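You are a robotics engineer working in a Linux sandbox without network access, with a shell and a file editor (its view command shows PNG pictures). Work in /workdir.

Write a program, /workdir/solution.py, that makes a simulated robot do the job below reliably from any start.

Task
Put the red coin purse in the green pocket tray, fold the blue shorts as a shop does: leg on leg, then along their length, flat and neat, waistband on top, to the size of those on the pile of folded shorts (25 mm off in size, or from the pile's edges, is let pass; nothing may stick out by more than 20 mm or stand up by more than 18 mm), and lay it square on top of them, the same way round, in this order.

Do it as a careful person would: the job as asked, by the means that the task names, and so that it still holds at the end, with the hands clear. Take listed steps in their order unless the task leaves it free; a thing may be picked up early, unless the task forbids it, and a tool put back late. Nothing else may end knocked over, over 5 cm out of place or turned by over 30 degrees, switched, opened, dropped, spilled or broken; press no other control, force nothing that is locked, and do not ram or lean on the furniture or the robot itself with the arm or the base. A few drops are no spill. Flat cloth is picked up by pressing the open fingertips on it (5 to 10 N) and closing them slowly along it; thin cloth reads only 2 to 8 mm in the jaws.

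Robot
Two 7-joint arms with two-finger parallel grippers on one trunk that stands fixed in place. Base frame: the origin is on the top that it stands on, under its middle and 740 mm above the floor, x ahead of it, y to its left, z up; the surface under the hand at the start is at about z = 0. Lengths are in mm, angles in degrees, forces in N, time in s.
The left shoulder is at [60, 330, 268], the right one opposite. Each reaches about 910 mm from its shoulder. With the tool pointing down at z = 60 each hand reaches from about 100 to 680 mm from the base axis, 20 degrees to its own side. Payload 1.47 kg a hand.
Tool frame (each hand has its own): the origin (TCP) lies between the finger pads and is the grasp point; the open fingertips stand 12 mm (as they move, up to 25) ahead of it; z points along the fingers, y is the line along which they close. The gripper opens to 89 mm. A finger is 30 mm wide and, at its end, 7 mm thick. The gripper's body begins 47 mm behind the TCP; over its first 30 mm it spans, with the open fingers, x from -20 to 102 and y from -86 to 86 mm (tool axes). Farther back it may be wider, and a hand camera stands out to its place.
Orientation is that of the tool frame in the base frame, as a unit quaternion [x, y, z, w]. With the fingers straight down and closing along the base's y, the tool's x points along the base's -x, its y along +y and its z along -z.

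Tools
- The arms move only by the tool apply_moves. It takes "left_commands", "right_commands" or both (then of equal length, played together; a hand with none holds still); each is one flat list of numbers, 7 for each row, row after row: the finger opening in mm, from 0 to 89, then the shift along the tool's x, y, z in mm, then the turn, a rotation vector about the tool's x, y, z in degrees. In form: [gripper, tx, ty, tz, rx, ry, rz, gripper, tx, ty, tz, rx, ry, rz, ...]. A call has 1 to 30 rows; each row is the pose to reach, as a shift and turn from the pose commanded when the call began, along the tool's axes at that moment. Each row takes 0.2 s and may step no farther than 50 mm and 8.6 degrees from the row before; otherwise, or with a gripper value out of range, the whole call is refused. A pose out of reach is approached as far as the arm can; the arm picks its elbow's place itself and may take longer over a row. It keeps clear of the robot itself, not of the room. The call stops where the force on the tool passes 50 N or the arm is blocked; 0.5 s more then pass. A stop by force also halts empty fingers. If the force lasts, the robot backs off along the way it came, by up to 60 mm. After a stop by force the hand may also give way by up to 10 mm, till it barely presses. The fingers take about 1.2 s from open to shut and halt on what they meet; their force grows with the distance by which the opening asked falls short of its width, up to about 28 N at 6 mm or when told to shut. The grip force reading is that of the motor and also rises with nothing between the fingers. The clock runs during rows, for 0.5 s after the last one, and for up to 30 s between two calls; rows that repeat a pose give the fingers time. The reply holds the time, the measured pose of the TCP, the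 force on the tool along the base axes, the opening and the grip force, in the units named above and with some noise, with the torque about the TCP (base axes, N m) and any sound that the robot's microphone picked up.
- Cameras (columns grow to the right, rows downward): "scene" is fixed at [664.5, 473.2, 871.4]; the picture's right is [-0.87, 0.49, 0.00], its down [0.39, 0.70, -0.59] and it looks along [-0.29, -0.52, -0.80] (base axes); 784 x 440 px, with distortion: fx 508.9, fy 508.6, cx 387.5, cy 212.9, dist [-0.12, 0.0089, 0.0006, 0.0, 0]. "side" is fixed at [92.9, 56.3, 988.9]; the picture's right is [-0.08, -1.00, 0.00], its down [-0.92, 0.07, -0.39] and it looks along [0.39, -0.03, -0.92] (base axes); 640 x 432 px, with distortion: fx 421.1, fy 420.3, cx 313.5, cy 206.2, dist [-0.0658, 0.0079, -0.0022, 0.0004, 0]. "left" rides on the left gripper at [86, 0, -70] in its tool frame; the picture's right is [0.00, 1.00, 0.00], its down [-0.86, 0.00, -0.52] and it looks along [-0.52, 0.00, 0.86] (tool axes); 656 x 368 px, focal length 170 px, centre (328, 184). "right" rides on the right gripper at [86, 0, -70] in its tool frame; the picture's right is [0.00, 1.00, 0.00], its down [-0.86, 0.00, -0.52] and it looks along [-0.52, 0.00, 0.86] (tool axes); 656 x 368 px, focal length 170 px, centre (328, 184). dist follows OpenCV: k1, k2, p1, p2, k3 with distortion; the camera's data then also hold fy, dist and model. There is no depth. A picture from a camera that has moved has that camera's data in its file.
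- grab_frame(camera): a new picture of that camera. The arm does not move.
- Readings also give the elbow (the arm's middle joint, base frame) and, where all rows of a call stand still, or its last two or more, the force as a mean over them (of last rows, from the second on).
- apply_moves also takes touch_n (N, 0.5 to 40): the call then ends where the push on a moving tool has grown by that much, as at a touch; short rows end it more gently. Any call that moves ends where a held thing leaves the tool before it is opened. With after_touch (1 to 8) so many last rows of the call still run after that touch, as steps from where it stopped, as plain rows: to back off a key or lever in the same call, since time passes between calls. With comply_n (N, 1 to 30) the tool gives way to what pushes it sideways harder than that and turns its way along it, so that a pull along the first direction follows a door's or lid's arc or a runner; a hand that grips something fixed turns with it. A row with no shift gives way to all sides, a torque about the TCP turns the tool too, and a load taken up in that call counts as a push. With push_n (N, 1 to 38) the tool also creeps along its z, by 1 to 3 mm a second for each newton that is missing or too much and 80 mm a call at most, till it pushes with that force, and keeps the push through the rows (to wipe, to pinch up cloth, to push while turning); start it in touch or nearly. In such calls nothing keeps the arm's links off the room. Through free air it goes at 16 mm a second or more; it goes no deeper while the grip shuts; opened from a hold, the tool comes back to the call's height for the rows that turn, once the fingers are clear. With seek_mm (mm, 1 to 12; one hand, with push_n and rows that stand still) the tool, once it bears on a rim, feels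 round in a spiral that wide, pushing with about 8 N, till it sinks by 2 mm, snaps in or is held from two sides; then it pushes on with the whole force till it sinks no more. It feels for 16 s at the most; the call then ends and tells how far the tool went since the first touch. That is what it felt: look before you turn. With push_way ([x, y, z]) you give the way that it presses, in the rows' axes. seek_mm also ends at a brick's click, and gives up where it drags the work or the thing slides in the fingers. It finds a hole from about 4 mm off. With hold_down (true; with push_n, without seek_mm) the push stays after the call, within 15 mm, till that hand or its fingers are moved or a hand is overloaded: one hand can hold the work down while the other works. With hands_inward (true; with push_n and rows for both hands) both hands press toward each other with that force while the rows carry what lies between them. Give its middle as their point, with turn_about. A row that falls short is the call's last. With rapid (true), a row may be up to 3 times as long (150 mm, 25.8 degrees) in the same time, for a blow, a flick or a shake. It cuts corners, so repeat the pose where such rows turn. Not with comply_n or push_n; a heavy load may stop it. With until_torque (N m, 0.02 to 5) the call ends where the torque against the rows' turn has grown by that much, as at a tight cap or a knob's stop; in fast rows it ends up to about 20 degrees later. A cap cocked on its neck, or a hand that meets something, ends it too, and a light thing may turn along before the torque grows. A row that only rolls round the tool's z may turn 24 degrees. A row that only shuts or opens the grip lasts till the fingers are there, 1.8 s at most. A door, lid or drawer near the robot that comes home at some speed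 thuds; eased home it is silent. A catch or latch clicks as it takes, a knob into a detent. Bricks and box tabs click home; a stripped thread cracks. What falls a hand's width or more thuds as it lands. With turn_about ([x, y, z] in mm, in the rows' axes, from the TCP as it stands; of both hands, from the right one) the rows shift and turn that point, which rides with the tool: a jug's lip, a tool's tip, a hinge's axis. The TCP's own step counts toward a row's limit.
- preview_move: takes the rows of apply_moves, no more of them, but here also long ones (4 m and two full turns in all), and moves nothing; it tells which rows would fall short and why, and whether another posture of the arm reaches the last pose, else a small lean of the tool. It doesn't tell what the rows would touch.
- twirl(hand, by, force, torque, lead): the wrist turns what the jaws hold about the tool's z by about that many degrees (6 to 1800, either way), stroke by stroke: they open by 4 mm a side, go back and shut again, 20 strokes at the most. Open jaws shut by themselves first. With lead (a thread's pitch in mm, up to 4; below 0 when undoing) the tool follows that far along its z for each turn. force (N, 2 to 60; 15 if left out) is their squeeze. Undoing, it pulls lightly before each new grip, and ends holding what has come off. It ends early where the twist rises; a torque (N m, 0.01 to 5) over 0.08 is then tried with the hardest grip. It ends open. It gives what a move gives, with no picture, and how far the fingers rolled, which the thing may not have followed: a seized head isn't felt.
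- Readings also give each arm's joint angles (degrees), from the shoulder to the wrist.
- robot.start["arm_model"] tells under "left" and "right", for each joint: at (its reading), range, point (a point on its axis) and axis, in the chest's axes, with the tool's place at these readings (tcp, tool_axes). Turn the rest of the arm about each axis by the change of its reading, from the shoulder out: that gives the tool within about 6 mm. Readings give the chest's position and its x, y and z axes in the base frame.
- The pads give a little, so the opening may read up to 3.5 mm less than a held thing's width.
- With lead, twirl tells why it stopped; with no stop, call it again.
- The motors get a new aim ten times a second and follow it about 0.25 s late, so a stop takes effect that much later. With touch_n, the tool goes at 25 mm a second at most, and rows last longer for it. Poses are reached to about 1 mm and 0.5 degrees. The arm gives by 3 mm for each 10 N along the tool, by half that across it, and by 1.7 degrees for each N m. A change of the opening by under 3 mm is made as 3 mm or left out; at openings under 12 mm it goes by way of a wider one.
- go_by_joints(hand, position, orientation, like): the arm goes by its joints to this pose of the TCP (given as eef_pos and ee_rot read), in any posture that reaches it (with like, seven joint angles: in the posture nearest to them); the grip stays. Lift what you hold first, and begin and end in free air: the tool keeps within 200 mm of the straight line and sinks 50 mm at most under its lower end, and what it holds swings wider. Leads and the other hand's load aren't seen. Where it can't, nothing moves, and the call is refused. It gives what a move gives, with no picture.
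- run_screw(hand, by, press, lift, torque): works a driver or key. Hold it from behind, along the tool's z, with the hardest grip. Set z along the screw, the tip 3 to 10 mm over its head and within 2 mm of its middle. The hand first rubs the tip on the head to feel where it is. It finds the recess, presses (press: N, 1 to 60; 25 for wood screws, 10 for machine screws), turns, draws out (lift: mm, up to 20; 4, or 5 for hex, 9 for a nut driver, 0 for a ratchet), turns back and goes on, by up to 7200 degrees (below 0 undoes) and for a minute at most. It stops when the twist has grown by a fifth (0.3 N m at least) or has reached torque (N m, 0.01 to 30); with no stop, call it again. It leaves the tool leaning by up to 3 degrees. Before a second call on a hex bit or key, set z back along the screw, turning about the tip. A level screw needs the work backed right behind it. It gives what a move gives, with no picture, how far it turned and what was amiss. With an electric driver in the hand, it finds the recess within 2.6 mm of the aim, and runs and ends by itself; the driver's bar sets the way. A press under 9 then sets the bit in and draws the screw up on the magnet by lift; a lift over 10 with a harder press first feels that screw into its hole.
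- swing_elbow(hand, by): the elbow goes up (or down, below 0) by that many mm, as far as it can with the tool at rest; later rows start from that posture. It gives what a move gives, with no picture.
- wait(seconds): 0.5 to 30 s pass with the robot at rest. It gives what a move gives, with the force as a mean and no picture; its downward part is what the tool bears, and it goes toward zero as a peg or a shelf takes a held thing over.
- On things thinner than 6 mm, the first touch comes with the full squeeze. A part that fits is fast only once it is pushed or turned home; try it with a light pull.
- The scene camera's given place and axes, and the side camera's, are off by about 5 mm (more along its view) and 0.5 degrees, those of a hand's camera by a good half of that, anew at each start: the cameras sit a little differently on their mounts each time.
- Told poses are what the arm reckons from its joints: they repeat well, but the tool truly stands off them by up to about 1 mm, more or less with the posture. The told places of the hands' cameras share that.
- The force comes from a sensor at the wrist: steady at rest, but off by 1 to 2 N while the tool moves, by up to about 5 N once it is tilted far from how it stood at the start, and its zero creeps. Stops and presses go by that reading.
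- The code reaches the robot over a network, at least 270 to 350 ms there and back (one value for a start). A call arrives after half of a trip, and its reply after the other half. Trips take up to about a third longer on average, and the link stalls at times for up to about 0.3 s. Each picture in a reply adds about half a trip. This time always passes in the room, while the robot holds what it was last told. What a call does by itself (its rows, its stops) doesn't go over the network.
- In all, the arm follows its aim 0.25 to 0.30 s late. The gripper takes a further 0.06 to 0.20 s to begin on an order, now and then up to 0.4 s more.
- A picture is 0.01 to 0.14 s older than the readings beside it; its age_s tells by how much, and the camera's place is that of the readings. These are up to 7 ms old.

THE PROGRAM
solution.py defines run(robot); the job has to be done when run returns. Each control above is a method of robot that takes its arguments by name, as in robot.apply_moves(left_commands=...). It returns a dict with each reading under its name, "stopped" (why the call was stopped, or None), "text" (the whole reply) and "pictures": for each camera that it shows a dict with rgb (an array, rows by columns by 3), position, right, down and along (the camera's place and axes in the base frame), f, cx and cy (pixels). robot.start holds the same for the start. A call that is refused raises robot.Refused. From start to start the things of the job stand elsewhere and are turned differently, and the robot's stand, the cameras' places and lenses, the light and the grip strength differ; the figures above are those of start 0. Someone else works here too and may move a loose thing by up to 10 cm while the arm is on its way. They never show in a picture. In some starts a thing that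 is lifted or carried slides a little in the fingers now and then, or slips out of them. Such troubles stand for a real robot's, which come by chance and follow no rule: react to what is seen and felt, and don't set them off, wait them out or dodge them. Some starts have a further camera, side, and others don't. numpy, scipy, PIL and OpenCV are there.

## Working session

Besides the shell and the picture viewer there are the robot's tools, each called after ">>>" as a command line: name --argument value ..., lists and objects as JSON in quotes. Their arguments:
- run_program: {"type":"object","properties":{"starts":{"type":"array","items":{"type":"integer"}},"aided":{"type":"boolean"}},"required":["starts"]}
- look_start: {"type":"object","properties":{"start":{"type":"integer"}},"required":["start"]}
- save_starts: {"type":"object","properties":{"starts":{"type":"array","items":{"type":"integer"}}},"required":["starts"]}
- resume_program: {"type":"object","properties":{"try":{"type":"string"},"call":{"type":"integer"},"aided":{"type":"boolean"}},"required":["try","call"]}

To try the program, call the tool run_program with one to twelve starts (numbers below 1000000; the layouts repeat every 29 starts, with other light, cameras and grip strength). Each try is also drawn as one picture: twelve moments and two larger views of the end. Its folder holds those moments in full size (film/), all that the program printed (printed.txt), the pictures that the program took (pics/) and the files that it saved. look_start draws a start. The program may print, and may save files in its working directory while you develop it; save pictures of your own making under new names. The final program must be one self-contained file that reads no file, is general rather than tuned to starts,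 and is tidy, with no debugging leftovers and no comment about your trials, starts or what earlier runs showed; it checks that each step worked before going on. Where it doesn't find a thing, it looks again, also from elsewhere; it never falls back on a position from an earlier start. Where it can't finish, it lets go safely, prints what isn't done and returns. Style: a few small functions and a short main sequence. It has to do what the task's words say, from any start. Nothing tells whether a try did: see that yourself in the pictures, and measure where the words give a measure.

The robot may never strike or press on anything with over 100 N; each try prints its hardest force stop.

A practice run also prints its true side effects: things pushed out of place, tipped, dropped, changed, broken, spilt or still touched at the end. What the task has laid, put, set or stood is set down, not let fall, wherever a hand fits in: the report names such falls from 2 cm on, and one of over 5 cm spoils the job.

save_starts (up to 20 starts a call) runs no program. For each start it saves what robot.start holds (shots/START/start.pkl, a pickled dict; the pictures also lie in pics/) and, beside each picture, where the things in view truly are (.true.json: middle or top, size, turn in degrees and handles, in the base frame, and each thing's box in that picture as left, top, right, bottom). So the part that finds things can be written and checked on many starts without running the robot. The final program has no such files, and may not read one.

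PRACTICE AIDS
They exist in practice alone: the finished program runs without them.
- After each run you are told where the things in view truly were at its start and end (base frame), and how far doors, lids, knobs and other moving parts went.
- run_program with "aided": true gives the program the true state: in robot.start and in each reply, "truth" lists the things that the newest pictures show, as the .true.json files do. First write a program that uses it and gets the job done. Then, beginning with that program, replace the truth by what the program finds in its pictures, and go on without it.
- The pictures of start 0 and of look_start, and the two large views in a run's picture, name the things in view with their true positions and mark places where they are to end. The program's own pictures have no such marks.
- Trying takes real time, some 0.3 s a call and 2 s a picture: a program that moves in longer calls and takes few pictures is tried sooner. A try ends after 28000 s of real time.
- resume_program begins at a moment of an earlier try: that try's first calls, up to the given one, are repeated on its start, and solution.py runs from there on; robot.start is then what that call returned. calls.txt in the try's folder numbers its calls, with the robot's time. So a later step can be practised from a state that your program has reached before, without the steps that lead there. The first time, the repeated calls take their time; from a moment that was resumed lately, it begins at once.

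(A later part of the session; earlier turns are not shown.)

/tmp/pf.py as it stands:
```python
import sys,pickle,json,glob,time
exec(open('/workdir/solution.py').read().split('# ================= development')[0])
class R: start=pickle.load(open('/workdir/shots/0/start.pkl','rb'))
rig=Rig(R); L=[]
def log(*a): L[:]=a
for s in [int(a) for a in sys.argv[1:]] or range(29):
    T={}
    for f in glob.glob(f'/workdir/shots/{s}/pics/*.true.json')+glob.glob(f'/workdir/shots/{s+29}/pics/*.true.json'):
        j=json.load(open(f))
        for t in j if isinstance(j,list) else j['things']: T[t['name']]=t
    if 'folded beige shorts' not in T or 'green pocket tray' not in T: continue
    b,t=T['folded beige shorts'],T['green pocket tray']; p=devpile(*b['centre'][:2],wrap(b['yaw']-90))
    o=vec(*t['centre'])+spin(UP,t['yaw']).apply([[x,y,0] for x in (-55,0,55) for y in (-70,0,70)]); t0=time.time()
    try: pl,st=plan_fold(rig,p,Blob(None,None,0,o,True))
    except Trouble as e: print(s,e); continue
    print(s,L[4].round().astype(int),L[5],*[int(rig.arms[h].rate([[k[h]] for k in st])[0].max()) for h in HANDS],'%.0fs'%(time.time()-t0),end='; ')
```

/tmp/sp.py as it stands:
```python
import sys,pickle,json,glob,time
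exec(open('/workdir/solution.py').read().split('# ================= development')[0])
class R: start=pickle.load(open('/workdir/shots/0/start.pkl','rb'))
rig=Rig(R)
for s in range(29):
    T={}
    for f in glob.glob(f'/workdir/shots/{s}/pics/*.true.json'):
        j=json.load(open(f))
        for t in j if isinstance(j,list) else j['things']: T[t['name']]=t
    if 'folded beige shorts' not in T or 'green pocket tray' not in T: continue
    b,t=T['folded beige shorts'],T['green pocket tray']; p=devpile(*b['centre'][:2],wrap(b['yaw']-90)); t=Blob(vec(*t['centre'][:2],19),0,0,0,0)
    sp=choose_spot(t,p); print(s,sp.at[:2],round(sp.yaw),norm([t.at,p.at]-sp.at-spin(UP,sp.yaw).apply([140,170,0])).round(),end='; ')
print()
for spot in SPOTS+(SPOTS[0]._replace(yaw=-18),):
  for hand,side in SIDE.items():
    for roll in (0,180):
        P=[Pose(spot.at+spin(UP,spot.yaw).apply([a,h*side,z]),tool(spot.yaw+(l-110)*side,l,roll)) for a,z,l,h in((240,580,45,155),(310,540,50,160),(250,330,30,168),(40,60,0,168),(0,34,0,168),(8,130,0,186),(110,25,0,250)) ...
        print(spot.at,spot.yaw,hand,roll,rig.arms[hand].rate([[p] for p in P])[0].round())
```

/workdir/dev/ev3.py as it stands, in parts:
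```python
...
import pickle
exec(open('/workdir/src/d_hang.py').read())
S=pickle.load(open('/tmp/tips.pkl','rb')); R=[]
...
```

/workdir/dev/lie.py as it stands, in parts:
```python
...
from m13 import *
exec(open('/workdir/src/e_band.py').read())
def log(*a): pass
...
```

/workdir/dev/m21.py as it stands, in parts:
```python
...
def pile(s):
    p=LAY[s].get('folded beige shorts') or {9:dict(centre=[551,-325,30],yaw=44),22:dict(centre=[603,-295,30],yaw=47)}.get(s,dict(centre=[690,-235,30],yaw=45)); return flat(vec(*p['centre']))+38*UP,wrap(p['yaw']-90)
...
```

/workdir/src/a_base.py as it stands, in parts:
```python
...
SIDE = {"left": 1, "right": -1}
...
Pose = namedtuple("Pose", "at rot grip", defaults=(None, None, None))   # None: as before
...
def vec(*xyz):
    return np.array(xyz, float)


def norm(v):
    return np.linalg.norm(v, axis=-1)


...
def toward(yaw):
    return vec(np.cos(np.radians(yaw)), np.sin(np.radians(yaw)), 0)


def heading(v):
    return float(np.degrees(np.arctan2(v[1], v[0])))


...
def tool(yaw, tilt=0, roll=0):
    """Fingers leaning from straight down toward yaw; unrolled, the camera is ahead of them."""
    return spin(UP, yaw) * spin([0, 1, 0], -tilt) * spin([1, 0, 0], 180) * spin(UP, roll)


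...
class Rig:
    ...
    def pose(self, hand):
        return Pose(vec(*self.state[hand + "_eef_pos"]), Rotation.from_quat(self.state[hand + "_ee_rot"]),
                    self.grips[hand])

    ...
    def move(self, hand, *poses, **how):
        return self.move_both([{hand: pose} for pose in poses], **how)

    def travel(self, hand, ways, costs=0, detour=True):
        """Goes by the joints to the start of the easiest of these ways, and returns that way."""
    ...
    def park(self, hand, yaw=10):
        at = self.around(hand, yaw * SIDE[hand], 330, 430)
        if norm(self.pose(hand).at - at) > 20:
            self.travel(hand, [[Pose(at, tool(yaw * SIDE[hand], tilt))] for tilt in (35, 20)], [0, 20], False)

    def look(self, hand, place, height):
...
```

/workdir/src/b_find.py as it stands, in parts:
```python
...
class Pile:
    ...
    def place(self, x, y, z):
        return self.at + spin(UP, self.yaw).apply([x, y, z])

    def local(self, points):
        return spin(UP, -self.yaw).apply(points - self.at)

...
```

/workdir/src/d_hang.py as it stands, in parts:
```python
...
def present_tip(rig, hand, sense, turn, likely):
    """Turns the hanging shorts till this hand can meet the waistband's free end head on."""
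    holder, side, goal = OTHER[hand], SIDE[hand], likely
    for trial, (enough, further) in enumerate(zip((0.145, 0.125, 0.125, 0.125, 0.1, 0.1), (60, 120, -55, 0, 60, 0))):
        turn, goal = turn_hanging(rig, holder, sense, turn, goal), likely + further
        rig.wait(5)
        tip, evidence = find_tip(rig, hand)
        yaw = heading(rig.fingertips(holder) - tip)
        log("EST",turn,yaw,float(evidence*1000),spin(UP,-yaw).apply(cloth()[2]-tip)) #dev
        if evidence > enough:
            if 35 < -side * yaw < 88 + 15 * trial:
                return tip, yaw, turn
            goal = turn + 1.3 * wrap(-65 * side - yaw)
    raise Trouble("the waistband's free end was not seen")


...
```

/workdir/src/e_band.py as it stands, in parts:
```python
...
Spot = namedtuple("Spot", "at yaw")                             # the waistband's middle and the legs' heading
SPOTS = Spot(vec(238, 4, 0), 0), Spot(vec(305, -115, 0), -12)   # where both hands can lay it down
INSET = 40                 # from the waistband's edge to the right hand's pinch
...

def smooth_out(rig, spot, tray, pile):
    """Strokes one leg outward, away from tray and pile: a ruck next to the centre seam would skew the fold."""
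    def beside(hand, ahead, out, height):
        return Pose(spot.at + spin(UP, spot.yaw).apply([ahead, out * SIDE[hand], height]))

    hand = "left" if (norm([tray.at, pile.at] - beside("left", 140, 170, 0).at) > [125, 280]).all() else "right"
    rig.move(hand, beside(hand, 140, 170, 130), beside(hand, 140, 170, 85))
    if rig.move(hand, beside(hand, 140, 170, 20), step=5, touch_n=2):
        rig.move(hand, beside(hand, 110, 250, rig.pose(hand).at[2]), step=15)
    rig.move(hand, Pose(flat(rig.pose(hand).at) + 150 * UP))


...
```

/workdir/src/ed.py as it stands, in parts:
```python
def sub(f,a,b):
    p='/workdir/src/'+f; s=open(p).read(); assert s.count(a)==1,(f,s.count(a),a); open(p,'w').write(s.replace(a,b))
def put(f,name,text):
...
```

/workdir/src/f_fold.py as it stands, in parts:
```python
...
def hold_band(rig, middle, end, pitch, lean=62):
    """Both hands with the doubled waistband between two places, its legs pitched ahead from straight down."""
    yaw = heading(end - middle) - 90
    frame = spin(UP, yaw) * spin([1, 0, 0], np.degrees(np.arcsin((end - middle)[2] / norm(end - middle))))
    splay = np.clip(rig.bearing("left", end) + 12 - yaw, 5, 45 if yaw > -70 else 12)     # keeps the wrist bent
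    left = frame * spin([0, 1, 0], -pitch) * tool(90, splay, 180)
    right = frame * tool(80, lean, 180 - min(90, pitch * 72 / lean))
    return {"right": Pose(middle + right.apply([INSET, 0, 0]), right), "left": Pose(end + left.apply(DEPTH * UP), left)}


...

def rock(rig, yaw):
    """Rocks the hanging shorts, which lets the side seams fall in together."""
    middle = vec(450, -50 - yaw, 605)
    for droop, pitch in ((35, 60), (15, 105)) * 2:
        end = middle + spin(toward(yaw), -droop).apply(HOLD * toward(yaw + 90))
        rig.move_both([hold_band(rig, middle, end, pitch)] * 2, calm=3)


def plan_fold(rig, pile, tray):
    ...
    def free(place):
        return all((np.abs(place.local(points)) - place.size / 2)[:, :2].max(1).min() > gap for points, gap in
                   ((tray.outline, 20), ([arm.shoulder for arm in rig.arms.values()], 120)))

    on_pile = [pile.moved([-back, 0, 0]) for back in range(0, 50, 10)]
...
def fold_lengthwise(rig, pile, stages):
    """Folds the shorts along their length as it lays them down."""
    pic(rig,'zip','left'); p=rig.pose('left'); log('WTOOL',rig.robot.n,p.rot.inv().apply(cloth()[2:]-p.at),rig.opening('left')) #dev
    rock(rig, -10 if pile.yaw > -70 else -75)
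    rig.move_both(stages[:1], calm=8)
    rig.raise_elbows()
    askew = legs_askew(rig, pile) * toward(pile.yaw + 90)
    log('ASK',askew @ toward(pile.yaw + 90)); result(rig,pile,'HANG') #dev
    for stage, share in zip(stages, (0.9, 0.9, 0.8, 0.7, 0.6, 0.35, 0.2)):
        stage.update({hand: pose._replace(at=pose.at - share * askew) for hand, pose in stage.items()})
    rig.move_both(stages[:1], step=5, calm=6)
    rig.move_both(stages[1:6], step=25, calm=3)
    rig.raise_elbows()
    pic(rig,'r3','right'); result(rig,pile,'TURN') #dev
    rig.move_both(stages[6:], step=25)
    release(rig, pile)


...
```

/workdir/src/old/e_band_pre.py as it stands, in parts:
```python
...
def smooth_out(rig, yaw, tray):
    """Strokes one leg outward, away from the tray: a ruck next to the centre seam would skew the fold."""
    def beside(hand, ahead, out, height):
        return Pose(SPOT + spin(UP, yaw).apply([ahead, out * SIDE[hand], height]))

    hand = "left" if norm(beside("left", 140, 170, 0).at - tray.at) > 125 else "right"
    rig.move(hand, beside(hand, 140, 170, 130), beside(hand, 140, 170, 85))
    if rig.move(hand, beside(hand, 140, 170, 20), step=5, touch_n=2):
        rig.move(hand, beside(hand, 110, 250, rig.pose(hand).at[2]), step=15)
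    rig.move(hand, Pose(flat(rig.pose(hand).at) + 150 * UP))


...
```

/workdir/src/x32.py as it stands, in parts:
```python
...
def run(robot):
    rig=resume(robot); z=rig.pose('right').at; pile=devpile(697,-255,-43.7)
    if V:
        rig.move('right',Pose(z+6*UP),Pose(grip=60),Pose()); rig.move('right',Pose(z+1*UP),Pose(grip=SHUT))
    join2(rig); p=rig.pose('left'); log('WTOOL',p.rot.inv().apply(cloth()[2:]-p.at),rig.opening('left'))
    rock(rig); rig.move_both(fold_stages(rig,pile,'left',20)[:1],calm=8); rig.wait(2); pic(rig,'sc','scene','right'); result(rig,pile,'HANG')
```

View /workdir/dev/a.png

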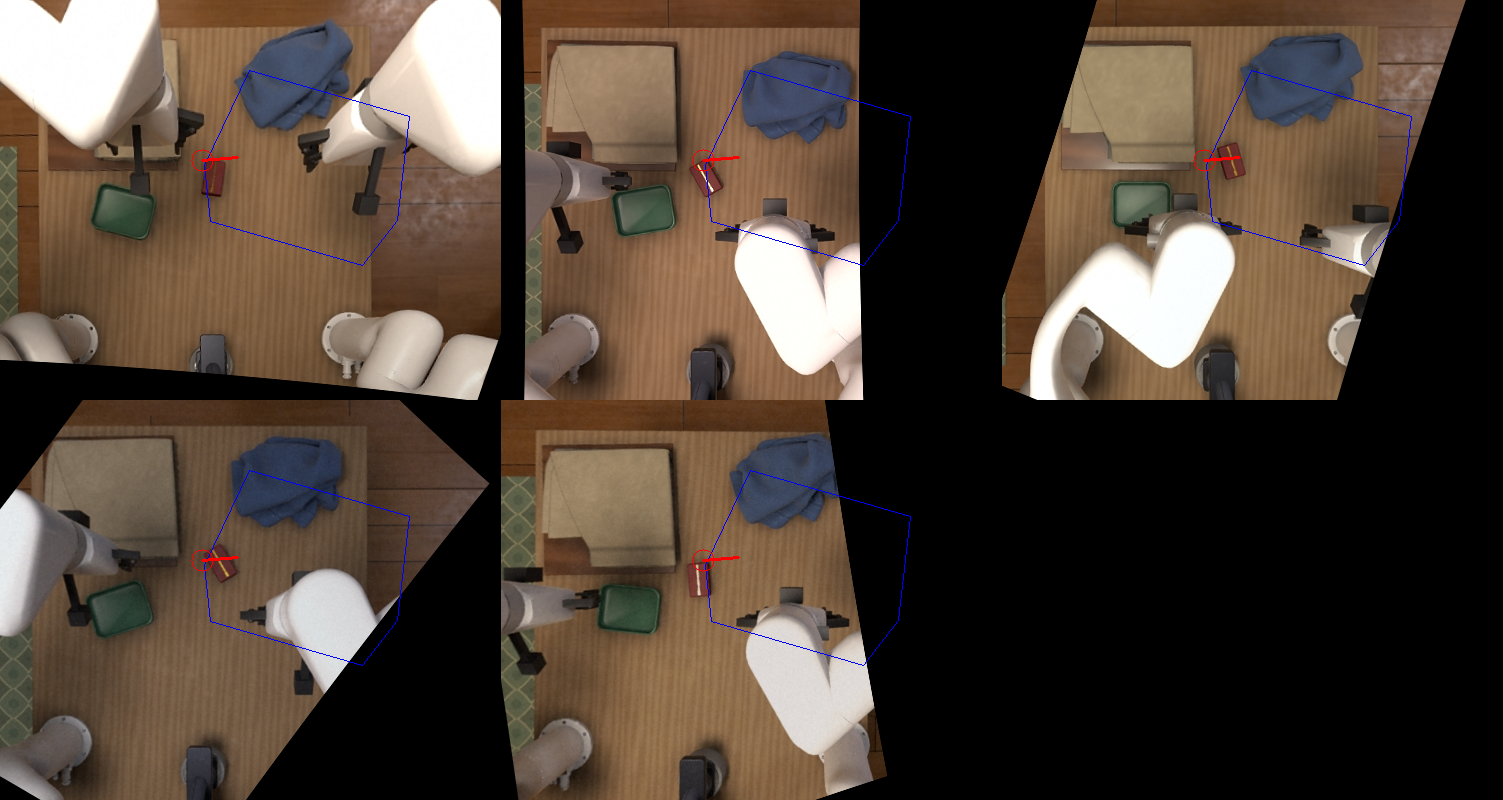

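```bash
cd /workdir/src; mkdir -p old/v158; cp [a-h]_*.py old/v158/; cat > /tmp/e.py <<'E'
import sys; sys.path.insert(0,'/workdir/src'); sys.dont_write_bytecode=True
from ed import *
f='e_band.py'
sub(f,'Spot(vec(305, -115, 0), -12)','Spot(vec(320, -195, 0), -16)')
sub(f,'def smooth_out(rig, spot, tray, pile):','def smooth_out(rig, spot, tray):')
sub(f,'away from tray and pile: a ruck','away from the tray: a ruck')
sub(f,'''    hand = "left" if (norm([tray.at, pile.at] - beside("left", 140, 170, 0).at) > [125, 280]).all() else "right"''','''    hand = "left" if norm(beside("left", 140, 170, 0).at - tray.at) > 125 else "right"''')
sub(f,'rig.pose(hand).at[2]), step=15)','rig.pose(hand).at[2]), step=15, touch_n=10)')
sub('g_main.py','smooth_out(rig, spot, tray, pile)','smooth_out(rig, spot, tray)')
sub('d_hang.py','88 + 15 * trial','88 + 13 * min(trial, 2)')
sub('a_base.py','''        if norm(self.pose(hand).at - at) > 20:
            self.travel(hand, [[Pose(at, tool(yaw * SIDE[hand], tilt))] for tilt in (35, 20)], [0, 20], False)
''','''        ways = [[Pose(at, tool(yaw * SIDE[hand], tilt))] for tilt in (35, 20)]
        if norm(self.pose(hand).at - at) > 20:
            try:
                self.travel(hand, ways, [0, 20], False)
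            except Trouble:      # hemmed in by the other arm
                self.move(hand, Pose((self.pose(hand).at + 3 * at) / 4), slack=300)
                self.travel(hand, ways, [0, 20], False)
''')
f='f_fold.py'
sub(f,'45 if yaw > -70 else 12)','45)')
sub(f,'def rock(rig, yaw):','def rock(rig):')
sub(f,'middle = vec(450, -50 - yaw, 605)','middle, yaw = vec(450, -40, 605), -10')
sub(f,'rock(rig, -10 if pile.yaw > -70 else -75)','rock(rig)')
sub(f,'''        return all((np.abs(place.local(points)) - place.size / 2)[:, :2].max(1).min() > gap for points, gap in
                   ((tray.outline, 20), ([arm.shoulder for arm in rig.arms.values()], 120)))
''','''        tray_gap, arm_gap = ((np.abs(place.local(points)) - place.size / 2)[:, :2].max(1).min()
                             for points in (tray.outline, [arm.shoulder for arm in rig.arms.values()]))
        tray_aside = abs((tray.at - place.at) @ toward(heading(pile.at - place.at) + 90))
        return tray_gap > 20 and arm_gap > 120 and tray_aside > 130
''')
E
python3 /tmp/e.py; ./mk; python3 /tmp/sp.py | cut -c1-1500 | grep -v "^\[238"; python3 /tmp/pf.py 16 27 0; ./fin; python3 ../dev/lint.py | grep -v '\[\]'
```

```text
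0 [ 320. -195.] -16 [306. 320.]; 1 [238.   4.] 0 [ 57. 295.]; 2 [238.   4.] 0 [139. 389.]; 3 [238.   4.] -18 [324. 535.]; 4 [238.   4.] -9 [260. 508.]; 5 [ 320. -195.] -16 [263. 327.]; 6 [238.   4.] -18 [281. 460.]; 7 [238.   4.] -12 [231. 457.]; 8 [238.   4.] -3 [193. 425.]; 10 [238.   4.] -13 [242. 438.]; 11 [238.   4.] -18 [269. 445.]; 12 [238.   4.] -8 [228. 445.]; 13 [238.   4.] -6 [224. 458.]; 14 [ 320. -195.] -16 [273. 305.]; 15 [238.   4.] -18 [261. 458.]; 16 [238.   4.] 0 [292. 422.]; 17 [238.   4.] 0 [111. 345.]; 18 [ 320. -195.] -16 [296. 316.]; 19 [238.   4.] -18 [285. 458.]; 20 [238.   4.] -18 [269. 436.]; 21 [238.   4.] -18 [307. 535.]; 23 [ 320. -195.] -16 [275. 321.]; 24 [238.   4.] -18 [257. 451.]; 26 [238.   4.] -3 [198. 434.]; 27 [238.   4.] 0 [445. 702.]; 28 [238.   4.] -6 [222. 481.]; 
[ 320. -195.    0.] -16 left 0 [397. 461.   1.   0.   0.   0.   0.]
[ 320. -195.    0.] -16 left 180 [453. 456.   1.   0.   0.   0.   1.]
[ 320. -195.    0.] -16 right 0 [1. 1. 1. 1. 8. 1. 4.]
[ 320. -195.    0.] -16 right 180 [2. 2. 1. 0. 7. 0. 3.]
1069 ../solution.py
unused set()
Traceback (most recent call last):
  File "/tmp/pf.py", line 14, in <module>
    try: pl,st=plan_fold(rig,p,Blob(None,None,0,o,True))
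               ~~~~~~~~~^^^^^^^^^^^^^^^^^^^^^^^^^^^^^^^^
  File "<string>", line 925, in plan_fold
  File "<string>", line 919, in free
TypeError: unsupported operand type(s) for -: 'NoneType' and 'float'
```

```bash
cd /workdir/src; sed -i 's/Spot(vec(320, -195, 0), -16)   #/Spot(vec(295, -183, 0), -6)    #/' e_band.py; sed -i "s/Blob(None,None,0,o,True)/Blob(vec(*t['centre']),None,0,o,True)/" /tmp/pf.py; ./mk; python3 /tmp/sp.py | tr ';' '\n' | grep  "295\. "; python3 /tmp/pf.py 16 27 0; ./fin; python3 ../dev/lint.py | grep -v '\[\]'
```

```text
0 [ 295. -183.] -6 [248. 306.]
 5 [ 295. -183.] -6 [204. 313.]
 14 [ 295. -183.] -6 [216. 292.]
 18 [ 295. -183.] -6 [239. 304.]
 23 [ 295. -183.] -6 [218. 307.]
[ 295. -183.    0.] -6 left 0 [1. 1. 1. 0. 0. 0. 0.]
[ 295. -183.    0.] -6 left 180 [1. 1. 1. 0. 1. 1. 0.]
[ 295. -183.    0.] -6 right 0 [1. 1. 1. 1. 7. 1. 4.]
[ 295. -183.    0.] -6 right 180 [2. 2. 1. 0. 6. 0. 3.]
16 [-352 -247  -38] 0 65 1 1s; 27 the hands do not reach the pile
0 [0 0 0] 0 10 2 0s; 1069 ../solution.py
unused set()
```

>>> run_program --starts '[241,242,243,244,245,246,247,248,249,250,251,252]'

```text
start 241: the program ran to its end; ended at 371 s after 131 calls; force stops 0; side effects: none; picture: runs/159_start241/film.png
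truly, at the start (base frame, mm): red coin purse middle [280.0, -371.0, 10.0], turned 152.0 degrees; din dish top [370.0, -146.0, 4.0], turned 143.0 degrees; blue shorts middle [264.0, -629.0, 34.0], its own corners (two of the hem, then the upper outer ends) [[294.0, -665.0, 1.0], [364.0, -555.0, 1.0], [279.0, -494.0, 5.0], [171.0, -597.0, 2.0]], the middle of its top edge [292.0, -556.0, 1.0], 18% lying open; green pocket tray middle [370.0, -146.0, 11.0], turned 143.0 degrees
truly, at the end (base frame, mm): red coin purse middle [370.0, -146.0, 14.0], turned -126.0 degrees; din dish top [370.0, -146.0, 4.0], turned 143.0 degrees; blue shorts middle [543.0, -345.0, 47.0], its own corners (two of the hem, then the upper outer ends) [[632.0, -171.0, 42.0], [620.0, -235.0, 40.0], [483.0, -213.0, 52.0], [463.0, -205.0, 39.0]], the middle of its top edge [343.0, -335.0, 50.0], 32% lying open; folded beige shorts middle [552.0, -324.0, 30.0], turned 44.0 degrees

start 242: the program ran to its end; ended at 426 s after 161 calls; force stops 0; side effects: none; picture: runs/159_start242/film.png
truly, at the start (base frame, mm): red coin purse middle [333.0, -242.0, 10.0], turned 104.0 degrees; din dish top [441.0, -101.0, 4.0], turned 135.0 degrees; blue shorts middle [365.0, -608.0, 34.0], its own corners (two of the hem, then the upper outer ends) [[386.0, -650.0, 1.0], [480.0, -561.0, 1.0], [413.0, -481.0, 5.0], [282.0, -555.0, 2.0]], the middle of its top edge [410.0, -545.0, 1.0], 18% lying open; green pocket tray middle [441.0, -101.0, 11.0], turned 135.0 degrees; folded beige shorts middle [632.0, -239.0, 30.0], turned 47.0 degrees; folded grey shorts middle [655.0, -242.0, 14.0], turned 44.0 degrees; linen board middle [637.0, -238.0, 3.0], turned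 46.0 degrees
truly, at the end (base frame, mm): red coin purse middle [442.0, -103.0, 14.0], turned 45.0 degrees; din dish top [441.0, -101.0, 4.0], turned 135.0 degrees; blue shorts middle [632.0, -254.0, 47.0], its own corners (two of the hem, then the upper outer ends) [[682.0, -95.0, 45.0], [730.0, -122.0, 38.0], [563.0, -112.0, 53.0], [556.0, -115.0, 40.0]], the middle of its top edge [431.0, -242.0, 46.0], 33% lying open
Trying the purse again: stopped in row 6 (right hand): the held thing left the tool; the commanded pose is now the measured one
Trying the purse again: stopped in row 7 (right hand): the held thing left the tool; the commanded pose is now the measured one

start 243: the program ran to its end; ended at 341 s after 120 calls; force stops 0; side effects: none; picture: runs/159_start243/film.png
truly, at the start (base frame, mm): red coin purse middle [301.0, -341.0, 10.0], turned 126.0 degrees; din dish top [377.0, -142.0, 4.0], turned 121.0 degrees; blue shorts middle [321.0, -632.0, 34.0], its own corners (two of the hem, then the upper outer ends) [[351.0, -668.0, 1.0], [423.0, -560.0, 1.0], [340.0, -497.0, 5.0], [229.0, -598.0, 2.0]], the middle of its top edge [351.0, -560.0, 1.0], 18% lying open; green pocket tray middle [377.0, -142.0, 11.0], turned 121.0 degrees; folded beige shorts middle [580.0, -292.0, 30.0], turned 49.0 degrees; folded grey shorts middle [601.0, -296.0, 14.0], turned 46.0 degrees; linen board middle [584.0, -291.0, 3.0], turned 47.0 degrees
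truly, at the end (base frame, mm): red coin purse middle [372.0, -136.0, 14.0], turned -149.0 degrees; din dish top [376.0, -140.0, 4.0], turned 121.0 degrees; blue shorts middle [575.0, -306.0, 47.0], its own corners (two of the hem, then the upper outer ends) [[618.0, -137.0, 39.0], [643.0, -190.0, 40.0], [506.0, -179.0, 52.0], [500.0, -165.0, 32.0]], the middle of its top edge [380.0, -304.0, 42.0], 32% lying open

start 244: the program ran to its end; ended at 346 s after 121 calls; force stops 0; side effects: none; picture: runs/159_start244/film.png
truly, at the start (base frame, mm): red coin purse middle [381.0, -217.0, 10.0], turned 143.0 degrees; din dish top [463.0, -66.0, 4.0], turned 125.0 degrees; blue shorts middle [375.0, -540.0, 34.0], its own corners (two of the hem, then the upper outer ends) [[389.0, -584.0, 1.0], [496.0, -511.0, 1.0], [442.0, -422.0, 5.0], [302.0, -475.0, 2.0]], the middle of its top edge [429.0, -484.0, 1.0], 18% lying open; green pocket tray middle [463.0, -66.0, 11.0], turned 125.0 degrees; folded beige shorts middle [666.0, -202.0, 30.0], turned 48.0 degrees; folded grey shorts middle [688.0, -206.0, 14.0], turned 46.0 degrees; linen board middle [670.0, -201.0, 3.0], turned 47.0 degrees
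truly, at the end (base frame, mm): red coin purse middle [463.0, -67.0, 14.0], turned -146.0 degrees; din dish top [463.0, -65.0, 4.0], turned 125.0 degrees; blue shorts middle [647.0, -222.0, 50.0], its own corners (two of the hem, then the upper outer ends) [[639.0, -72.0, 42.0], [729.0, -91.0, 40.0], [585.0, -90.0, 45.0], [612.0, -110.0, 45.0]], the middle of its top edge [465.0, -214.0, 39.0], 31% lying open

start 245: the program ran to its end; ended at 336 s after 119 calls; force stops 0; side effects: none; picture: runs/159_start245/film.png
truly, at the start (base frame, mm): red coin purse middle [415.0, -291.0, 10.0], turned 158.0 degrees; din dish top [471.0, -53.0, 4.0], turned 143.0 degrees; blue shorts middle [437.0, -523.0, 34.0], its own corners (two of the hem, then the upper outer ends) [[461.0, -562.0, 1.0], [547.0, -464.0, 1.0], [472.0, -391.0, 6.0], [349.0, -478.0, 2.0]], the middle of its top edge [476.0, -455.0, 1.0], 18% lying open; green pocket tray middle [471.0, -53.0, 11.0], turned 143.0 degrees
truly, at the end (base frame, mm): red coin purse middle [470.0, -54.0, 14.0], turned -127.0 degrees; din dish top [471.0, -53.0, 4.0], turned 143.0 degrees; blue shorts middle [632.0, -245.0, 50.0], its own corners (two of the hem, then the upper outer ends) [[642.0, -84.0, 42.0], [735.0, -106.0, 40.0], [571.0, -118.0, 48.0], [598.0, -135.0, 43.0]], the middle of its top edge [448.0, -237.0, 45.0], 32% lying open

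start 246: the program ran to its end; ended at 355 s after 120 calls; force stops 0; side effects: none; picture: runs/159_start246/film.png
truly, at the start (base frame, mm): red coin purse middle [485.0, -38.0, 10.0], turned -164.0 degrees; din dish top [382.0, 175.0, 4.0], turned 180.0 degrees; blue shorts middle [681.0, -211.0, 34.0], its own corners (two of the hem, then the upper outer ends) [[727.0, -218.0, 1.0], [709.0, -89.0, 1.0], [605.0, -97.0, 5.0], [589.0, -246.0, 2.0]], the middle of its top edge [655.0, -137.0, 1.0], 18% lying open; green pocket tray middle [382.0, 175.0, 11.0], turned 180.0 degrees; folded beige shorts middle [617.0, 209.0, 30.0], turned 91.0 degrees; folded grey shorts middle [635.0, 224.0, 14.0], turned 88.0 degrees; linen board middle [619.0, 213.0, 3.0], turned 90.0 degrees
truly, at the end (base frame, mm): red coin purse middle [386.0, 180.0, 14.0], turned -90.0 degrees; din dish top [382.0, 175.0, 4.0], turned 180.0 degrees; blue shorts middle [633.0, 190.0, 47.0], its own corners (two of the hem, then the upper outer ends) [[563.0, 360.0, 46.0], [617.0, 369.0, 34.0], [487.0, 241.0, 54.0], [482.0, 237.0, 42.0]], the middle of its top edge [479.0, 57.0, 44.0], 33% lying open

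start 247: the program ran to its end; ended at 367 s after 131 calls; force stops 0; side effects: none; picture: runs/159_start247/film.png
truly, at the start (base frame, mm): red coin purse middle [265.0, -402.0, 10.0], turned 148.0 degrees; din dish top [392.0, -136.0, 4.0], turned 137.0 degrees; blue shorts middle [295.0, -666.0, 34.0], its own corners (two of the hem, then the upper outer ends) [[326.0, -701.0, 1.0], [393.0, -589.0, 1.0], [308.0, -531.0, 5.0], [201.0, -637.0, 2.0]], the middle of its top edge [322.0, -593.0, 1.0], 18% lying open; green pocket tray middle [392.0, -136.0, 11.0], turned 137.0 degrees; folded beige shorts middle [562.0, -313.0, 30.0], turned 45.0 degrees; folded grey shorts middle [585.0, -317.0, 14.0], turned 42.0 degrees; linen board middle [567.0, -311.0, 3.0], turned 44.0 degrees
truly, at the end (base frame, mm): red coin purse middle [391.0, -136.0, 14.0], turned -133.0 degrees; din dish top [392.0, -136.0, 4.0], turned 137.0 degrees; blue shorts middle [564.0, -335.0, 47.0], its own corners (two of the hem, then the upper outer ends) [[627.0, -169.0, 44.0], [660.0, -197.0, 39.0], [496.0, -200.0, 59.0], [505.0, -202.0, 40.0]], the middle of its top edge [374.0, -319.0, 42.0], 32% lying open; folded beige shorts middle [563.0, -312.0, 30.0], turned 45.0 degrees

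start 248: the program ran to its end; ended at 150 s after 75 calls; force stops 0; side effects: none; picture: runs/159_start248/film.png
truly, at the start (base frame, mm): red coin purse middle [479.0, 297.0, 10.0], turned -145.0 degrees; din dish top [238.0, 429.0, 4.0], turned -135.0 degrees; blue shorts middle [772.0, 303.0, 34.0], its own corners (two of the hem, then the upper outer ends) [[809.0, 332.0, 1.0], [702.0, 406.0, 1.0], [638.0, 325.0, 5.0], [737.0, 212.0, 2.0]], the middle of its top edge [701.0, 335.0, 1.0], 18% lying open; folded beige shorts middle [422.0, 592.0, 30.0], turned 139.0 degrees; green pocket tray middle [238.0, 429.0, 11.0], turned -135.0 degrees; folded grey shorts middle [425.0, 613.0, 14.0], turned 136.0 degrees; linen board middle [420.0, 596.0, 3.0], turned 137.0 degrees
truly, at the end (base frame, mm): red coin purse middle [237.0, 427.0, 14.0], turned -45.0 degrees; din dish top [238.0, 429.0, 4.0], turned -135.0 degrees; blue shorts middle [772.0, 303.0, 34.0], its own corners (two of the hem, then the upper outer ends) [[809.0, 332.0, 1.0], [702.0, 406.0, 1.0], [638.0, 325.0, 5.0], [737.0, 212.0, 2.0]], the middle of its top edge [701.0, 335.0, 1.0], 18% lying open; folded beige shorts middle [422.0, 592.0, 30.0], turned 139.0 degrees
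Trying the corner again: the right arm found no way
Trying the corner again: the right arm found no way
Trying the corner again: the right arm found no way
Trying the corner again: the right arm found no way
Not done: fold the shorts and lay them on the pile (no corner of the shorts could be taken).

start 249: the program ran to its end; ended at 405 s after 137 calls; force stops 0; side effects: none; picture: runs/159_start249/film.png
truly, at the start (base frame, mm): red coin purse middle [237.0, -163.0, 10.0], turned 149.0 degrees; din dish top [370.0, 65.0, 4.0], turned 125.0 degrees; blue shorts middle [262.0, -485.0, 34.0], its own corners (two of the hem, then the upper outer ends) [[292.0, -520.0, 1.0], [362.0, -411.0, 1.0], [278.0, -350.0, 5.0], [169.0, -453.0, 2.0]], the middle of its top edge [291.0, -412.0, 1.0], 18% lying open; green pocket tray middle [370.0, 65.0, 11.0], turned 125.0 degrees; folded beige shorts middle [519.0, -139.0, 30.0], turned 48.0 degrees; folded grey shorts middle [541.0, -143.0, 14.0], turned 45.0 degrees; linen board middle [524.0, -138.0, 3.0], turned 46.0 degrees
truly, at the end (base frame, mm): red coin purse middle [374.0, 67.0, 14.0], turned -145.0 degrees; din dish top [370.0, 65.0, 4.0], turned 125.0 degrees; blue shorts middle [504.0, -170.0, 48.0], its own corners (two of the hem, then the upper outer ends) [[529.0, -13.0, 42.0], [589.0, -36.0, 40.0], [433.0, -32.0, 50.0], [425.0, -35.0, 41.0]], the middle of its top edge [320.0, -168.0, 51.0], 32% lying open
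Trying the purse again: stopped in row 2 (left hand): the held thing left the tool; the commanded pose is now the measured one

start 250: the program ran to its end; ended at 460 s after 185 calls; force stops 0; side effects: none; picture: runs/159_start250/film.png
truly, at the start (base frame, mm): red coin purse middle [480.0, -40.0, 10.0], turned -150.0 degrees; din dish top [373.0, 196.0, 4.0], turned -162.0 degrees; blue shorts middle [671.0, -210.0, 34.0], its own corners (two of the hem, then the upper outer ends) [[715.0, -224.0, 1.0], [719.0, -94.0, 1.0], [615.0, -85.0, 5.0], [575.0, -230.0, 2.0]], the middle of its top edge [658.0, -132.0, 1.0], 18% lying open; green pocket tray middle [373.0, 196.0, 11.0], turned -162.0 degrees; folded beige shorts middle [625.0, 218.0, 30.0], turned 92.0 degrees; folded grey shorts middle [643.0, 232.0, 14.0], turned 90.0 degrees; linen board middle [627.0, 222.0, 3.0], turned 91.0 degrees
truly, at the end (base frame, mm): red coin purse middle [372.0, 197.0, 14.0], turned -72.0 degrees; din dish top [373.0, 196.0, 4.0], turned -162.0 degrees; blue shorts middle [617.0, 198.0, 48.0], its own corners (two of the hem, then the upper outer ends) [[530.0, 328.0, 37.0], [592.0, 330.0, 40.0], [477.0, 238.0, 48.0], [465.0, 245.0, 9.0]], the middle of its top edge [472.0, 64.0, 36.0], 31% lying open

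start 251: the program ran to its end; ended at 360 s after 131 calls; force stops 0; side effects: none; picture: runs/159_start251/film.png
truly, at the start (base frame, mm): red coin purse middle [289.0, -393.0, 10.0], turned 109.0 degrees; din dish top [383.0, -159.0, 4.0], turned 123.0 degrees; blue shorts middle [270.0, -654.0, 34.0], its own corners (two of the hem, then the upper outer ends) [[280.0, -700.0, 1.0], [394.0, -636.0, 1.0], [348.0, -543.0, 5.0], [203.0, -583.0, 2.0]], the middle of its top edge [330.0, -604.0, 1.0], 18% lying open; green pocket tray middle [383.0, -159.0, 11.0], turned 123.0 degrees; folded beige shorts middle [571.0, -310.0, 30.0], turned 46.0 degrees; folded grey shorts middle [595.0, -313.0, 14.0], turned 43.0 degrees; linen board middle [576.0, -309.0, 3.0], turned 45.0 degrees
truly, at the end (base frame, mm): red coin purse middle [384.0, -161.0, 14.0], turned 33.0 degrees; din dish top [384.0, -158.0, 4.0], turned 123.0 degrees; blue shorts middle [569.0, -335.0, 47.0], its own corners (two of the hem, then the upper outer ends) [[623.0, -175.0, 51.0], [653.0, -204.0, 40.0], [506.0, -190.0, 52.0], [492.0, -190.0, 38.0]], the middle of its top edge [373.0, -318.0, 50.0], 32% lying open; folded beige shorts middle [572.0, -310.0, 30.0], turned 46.0 degrees

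start 252: the program ran to its end; ended at 363 s after 132 calls; force stops 0; side effects: none; picture: runs/159_start252/film.png
truly, at the start (base frame, mm): red coin purse middle [322.0, -308.0, 10.0], turned 124.0 degrees; din dish top [377.0, -142.0, 4.0], turned 143.0 degrees; blue shorts middle [304.0, -615.0, 34.0], its own corners (two of the hem, then the upper outer ends) [[320.0, -659.0, 1.0], [424.0, -581.0, 1.0], [367.0, -494.0, 5.0], [229.0, -552.0, 2.0]], the middle of its top edge [357.0, -557.0, 1.0], 18% lying open; green pocket tray middle [377.0, -142.0, 11.0], turned 143.0 degrees; folded beige shorts middle [596.0, -276.0, 30.0], turned 43.0 degrees; folded grey shorts middle [617.0, -283.0, 14.0], turned 41.0 degrees; linen board middle [600.0, -275.0, 3.0], turned 42.0 degrees
truly, at the end (base frame, mm): red coin purse middle [379.0, -142.0, 14.0], turned 54.0 degrees; din dish top [377.0, -142.0, 4.0], turned 143.0 degrees; blue shorts middle [591.0, -297.0, 47.0], its own corners (two of the hem, then the upper outer ends) [[653.0, -136.0, 53.0], [668.0, -169.0, 40.0], [529.0, -160.0, 52.0], [514.0, -154.0, 37.0]], the middle of its top edge [392.0, -285.0, 47.0], 31% lying open
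```

```bash
cd /workdir/dev; python3 un.py 250 6 all '159_*' | tr '\n' ' '
```

```text
241 [-144. -160.] [139. 164.] [283. 324.] 241 [-142. -159.] [141. 165.] [283. 324.] 242 [-142. -153.] [150. 169.] [291. 322.] 242 [-139. -149.] [153. 168.] [292. 316.] 243 [-154. -152.] [141. 154.] [295. 306.] 243 [-150. -153.] [137. 157.] [287. 310.] 244 [-137. -176.] [128. 159.] [264. 335.] 244 [-138. -174.] [132. 159.] [270. 333.] 245 [-134. -180.] [132. 163.] [266. 343.] 245 [-133. -179.] [136. 163.] [269. 343.] 246 [-134. -159.] [159. 171.] [293. 330.] 246 [-131. -157.] [163. 169.] [294. 325.] 247 [-134. -161.] [150. 165.] [284. 326.] 247 [-132. -156.] [153. 165.] [285. 320.] 249 [-139. -169.] [146. 149.] [285. 318.] 249 [-138. -170.] [149. 149.] [286. 319.] 250 [-152. -161.] [124. 140.] [276. 301.] 250 [-153. -160.] [124. 143.] [278. 304.] 251 [-138. -165.] [145. 155.] [283. 320.] 251 [-134. -161.] [150. 158.] [284. 319.] 252 [-137. -157.] [139. 152.] [276. 309.] 252 [-134. -154.] [140. 154.] [274. 308.] 
```

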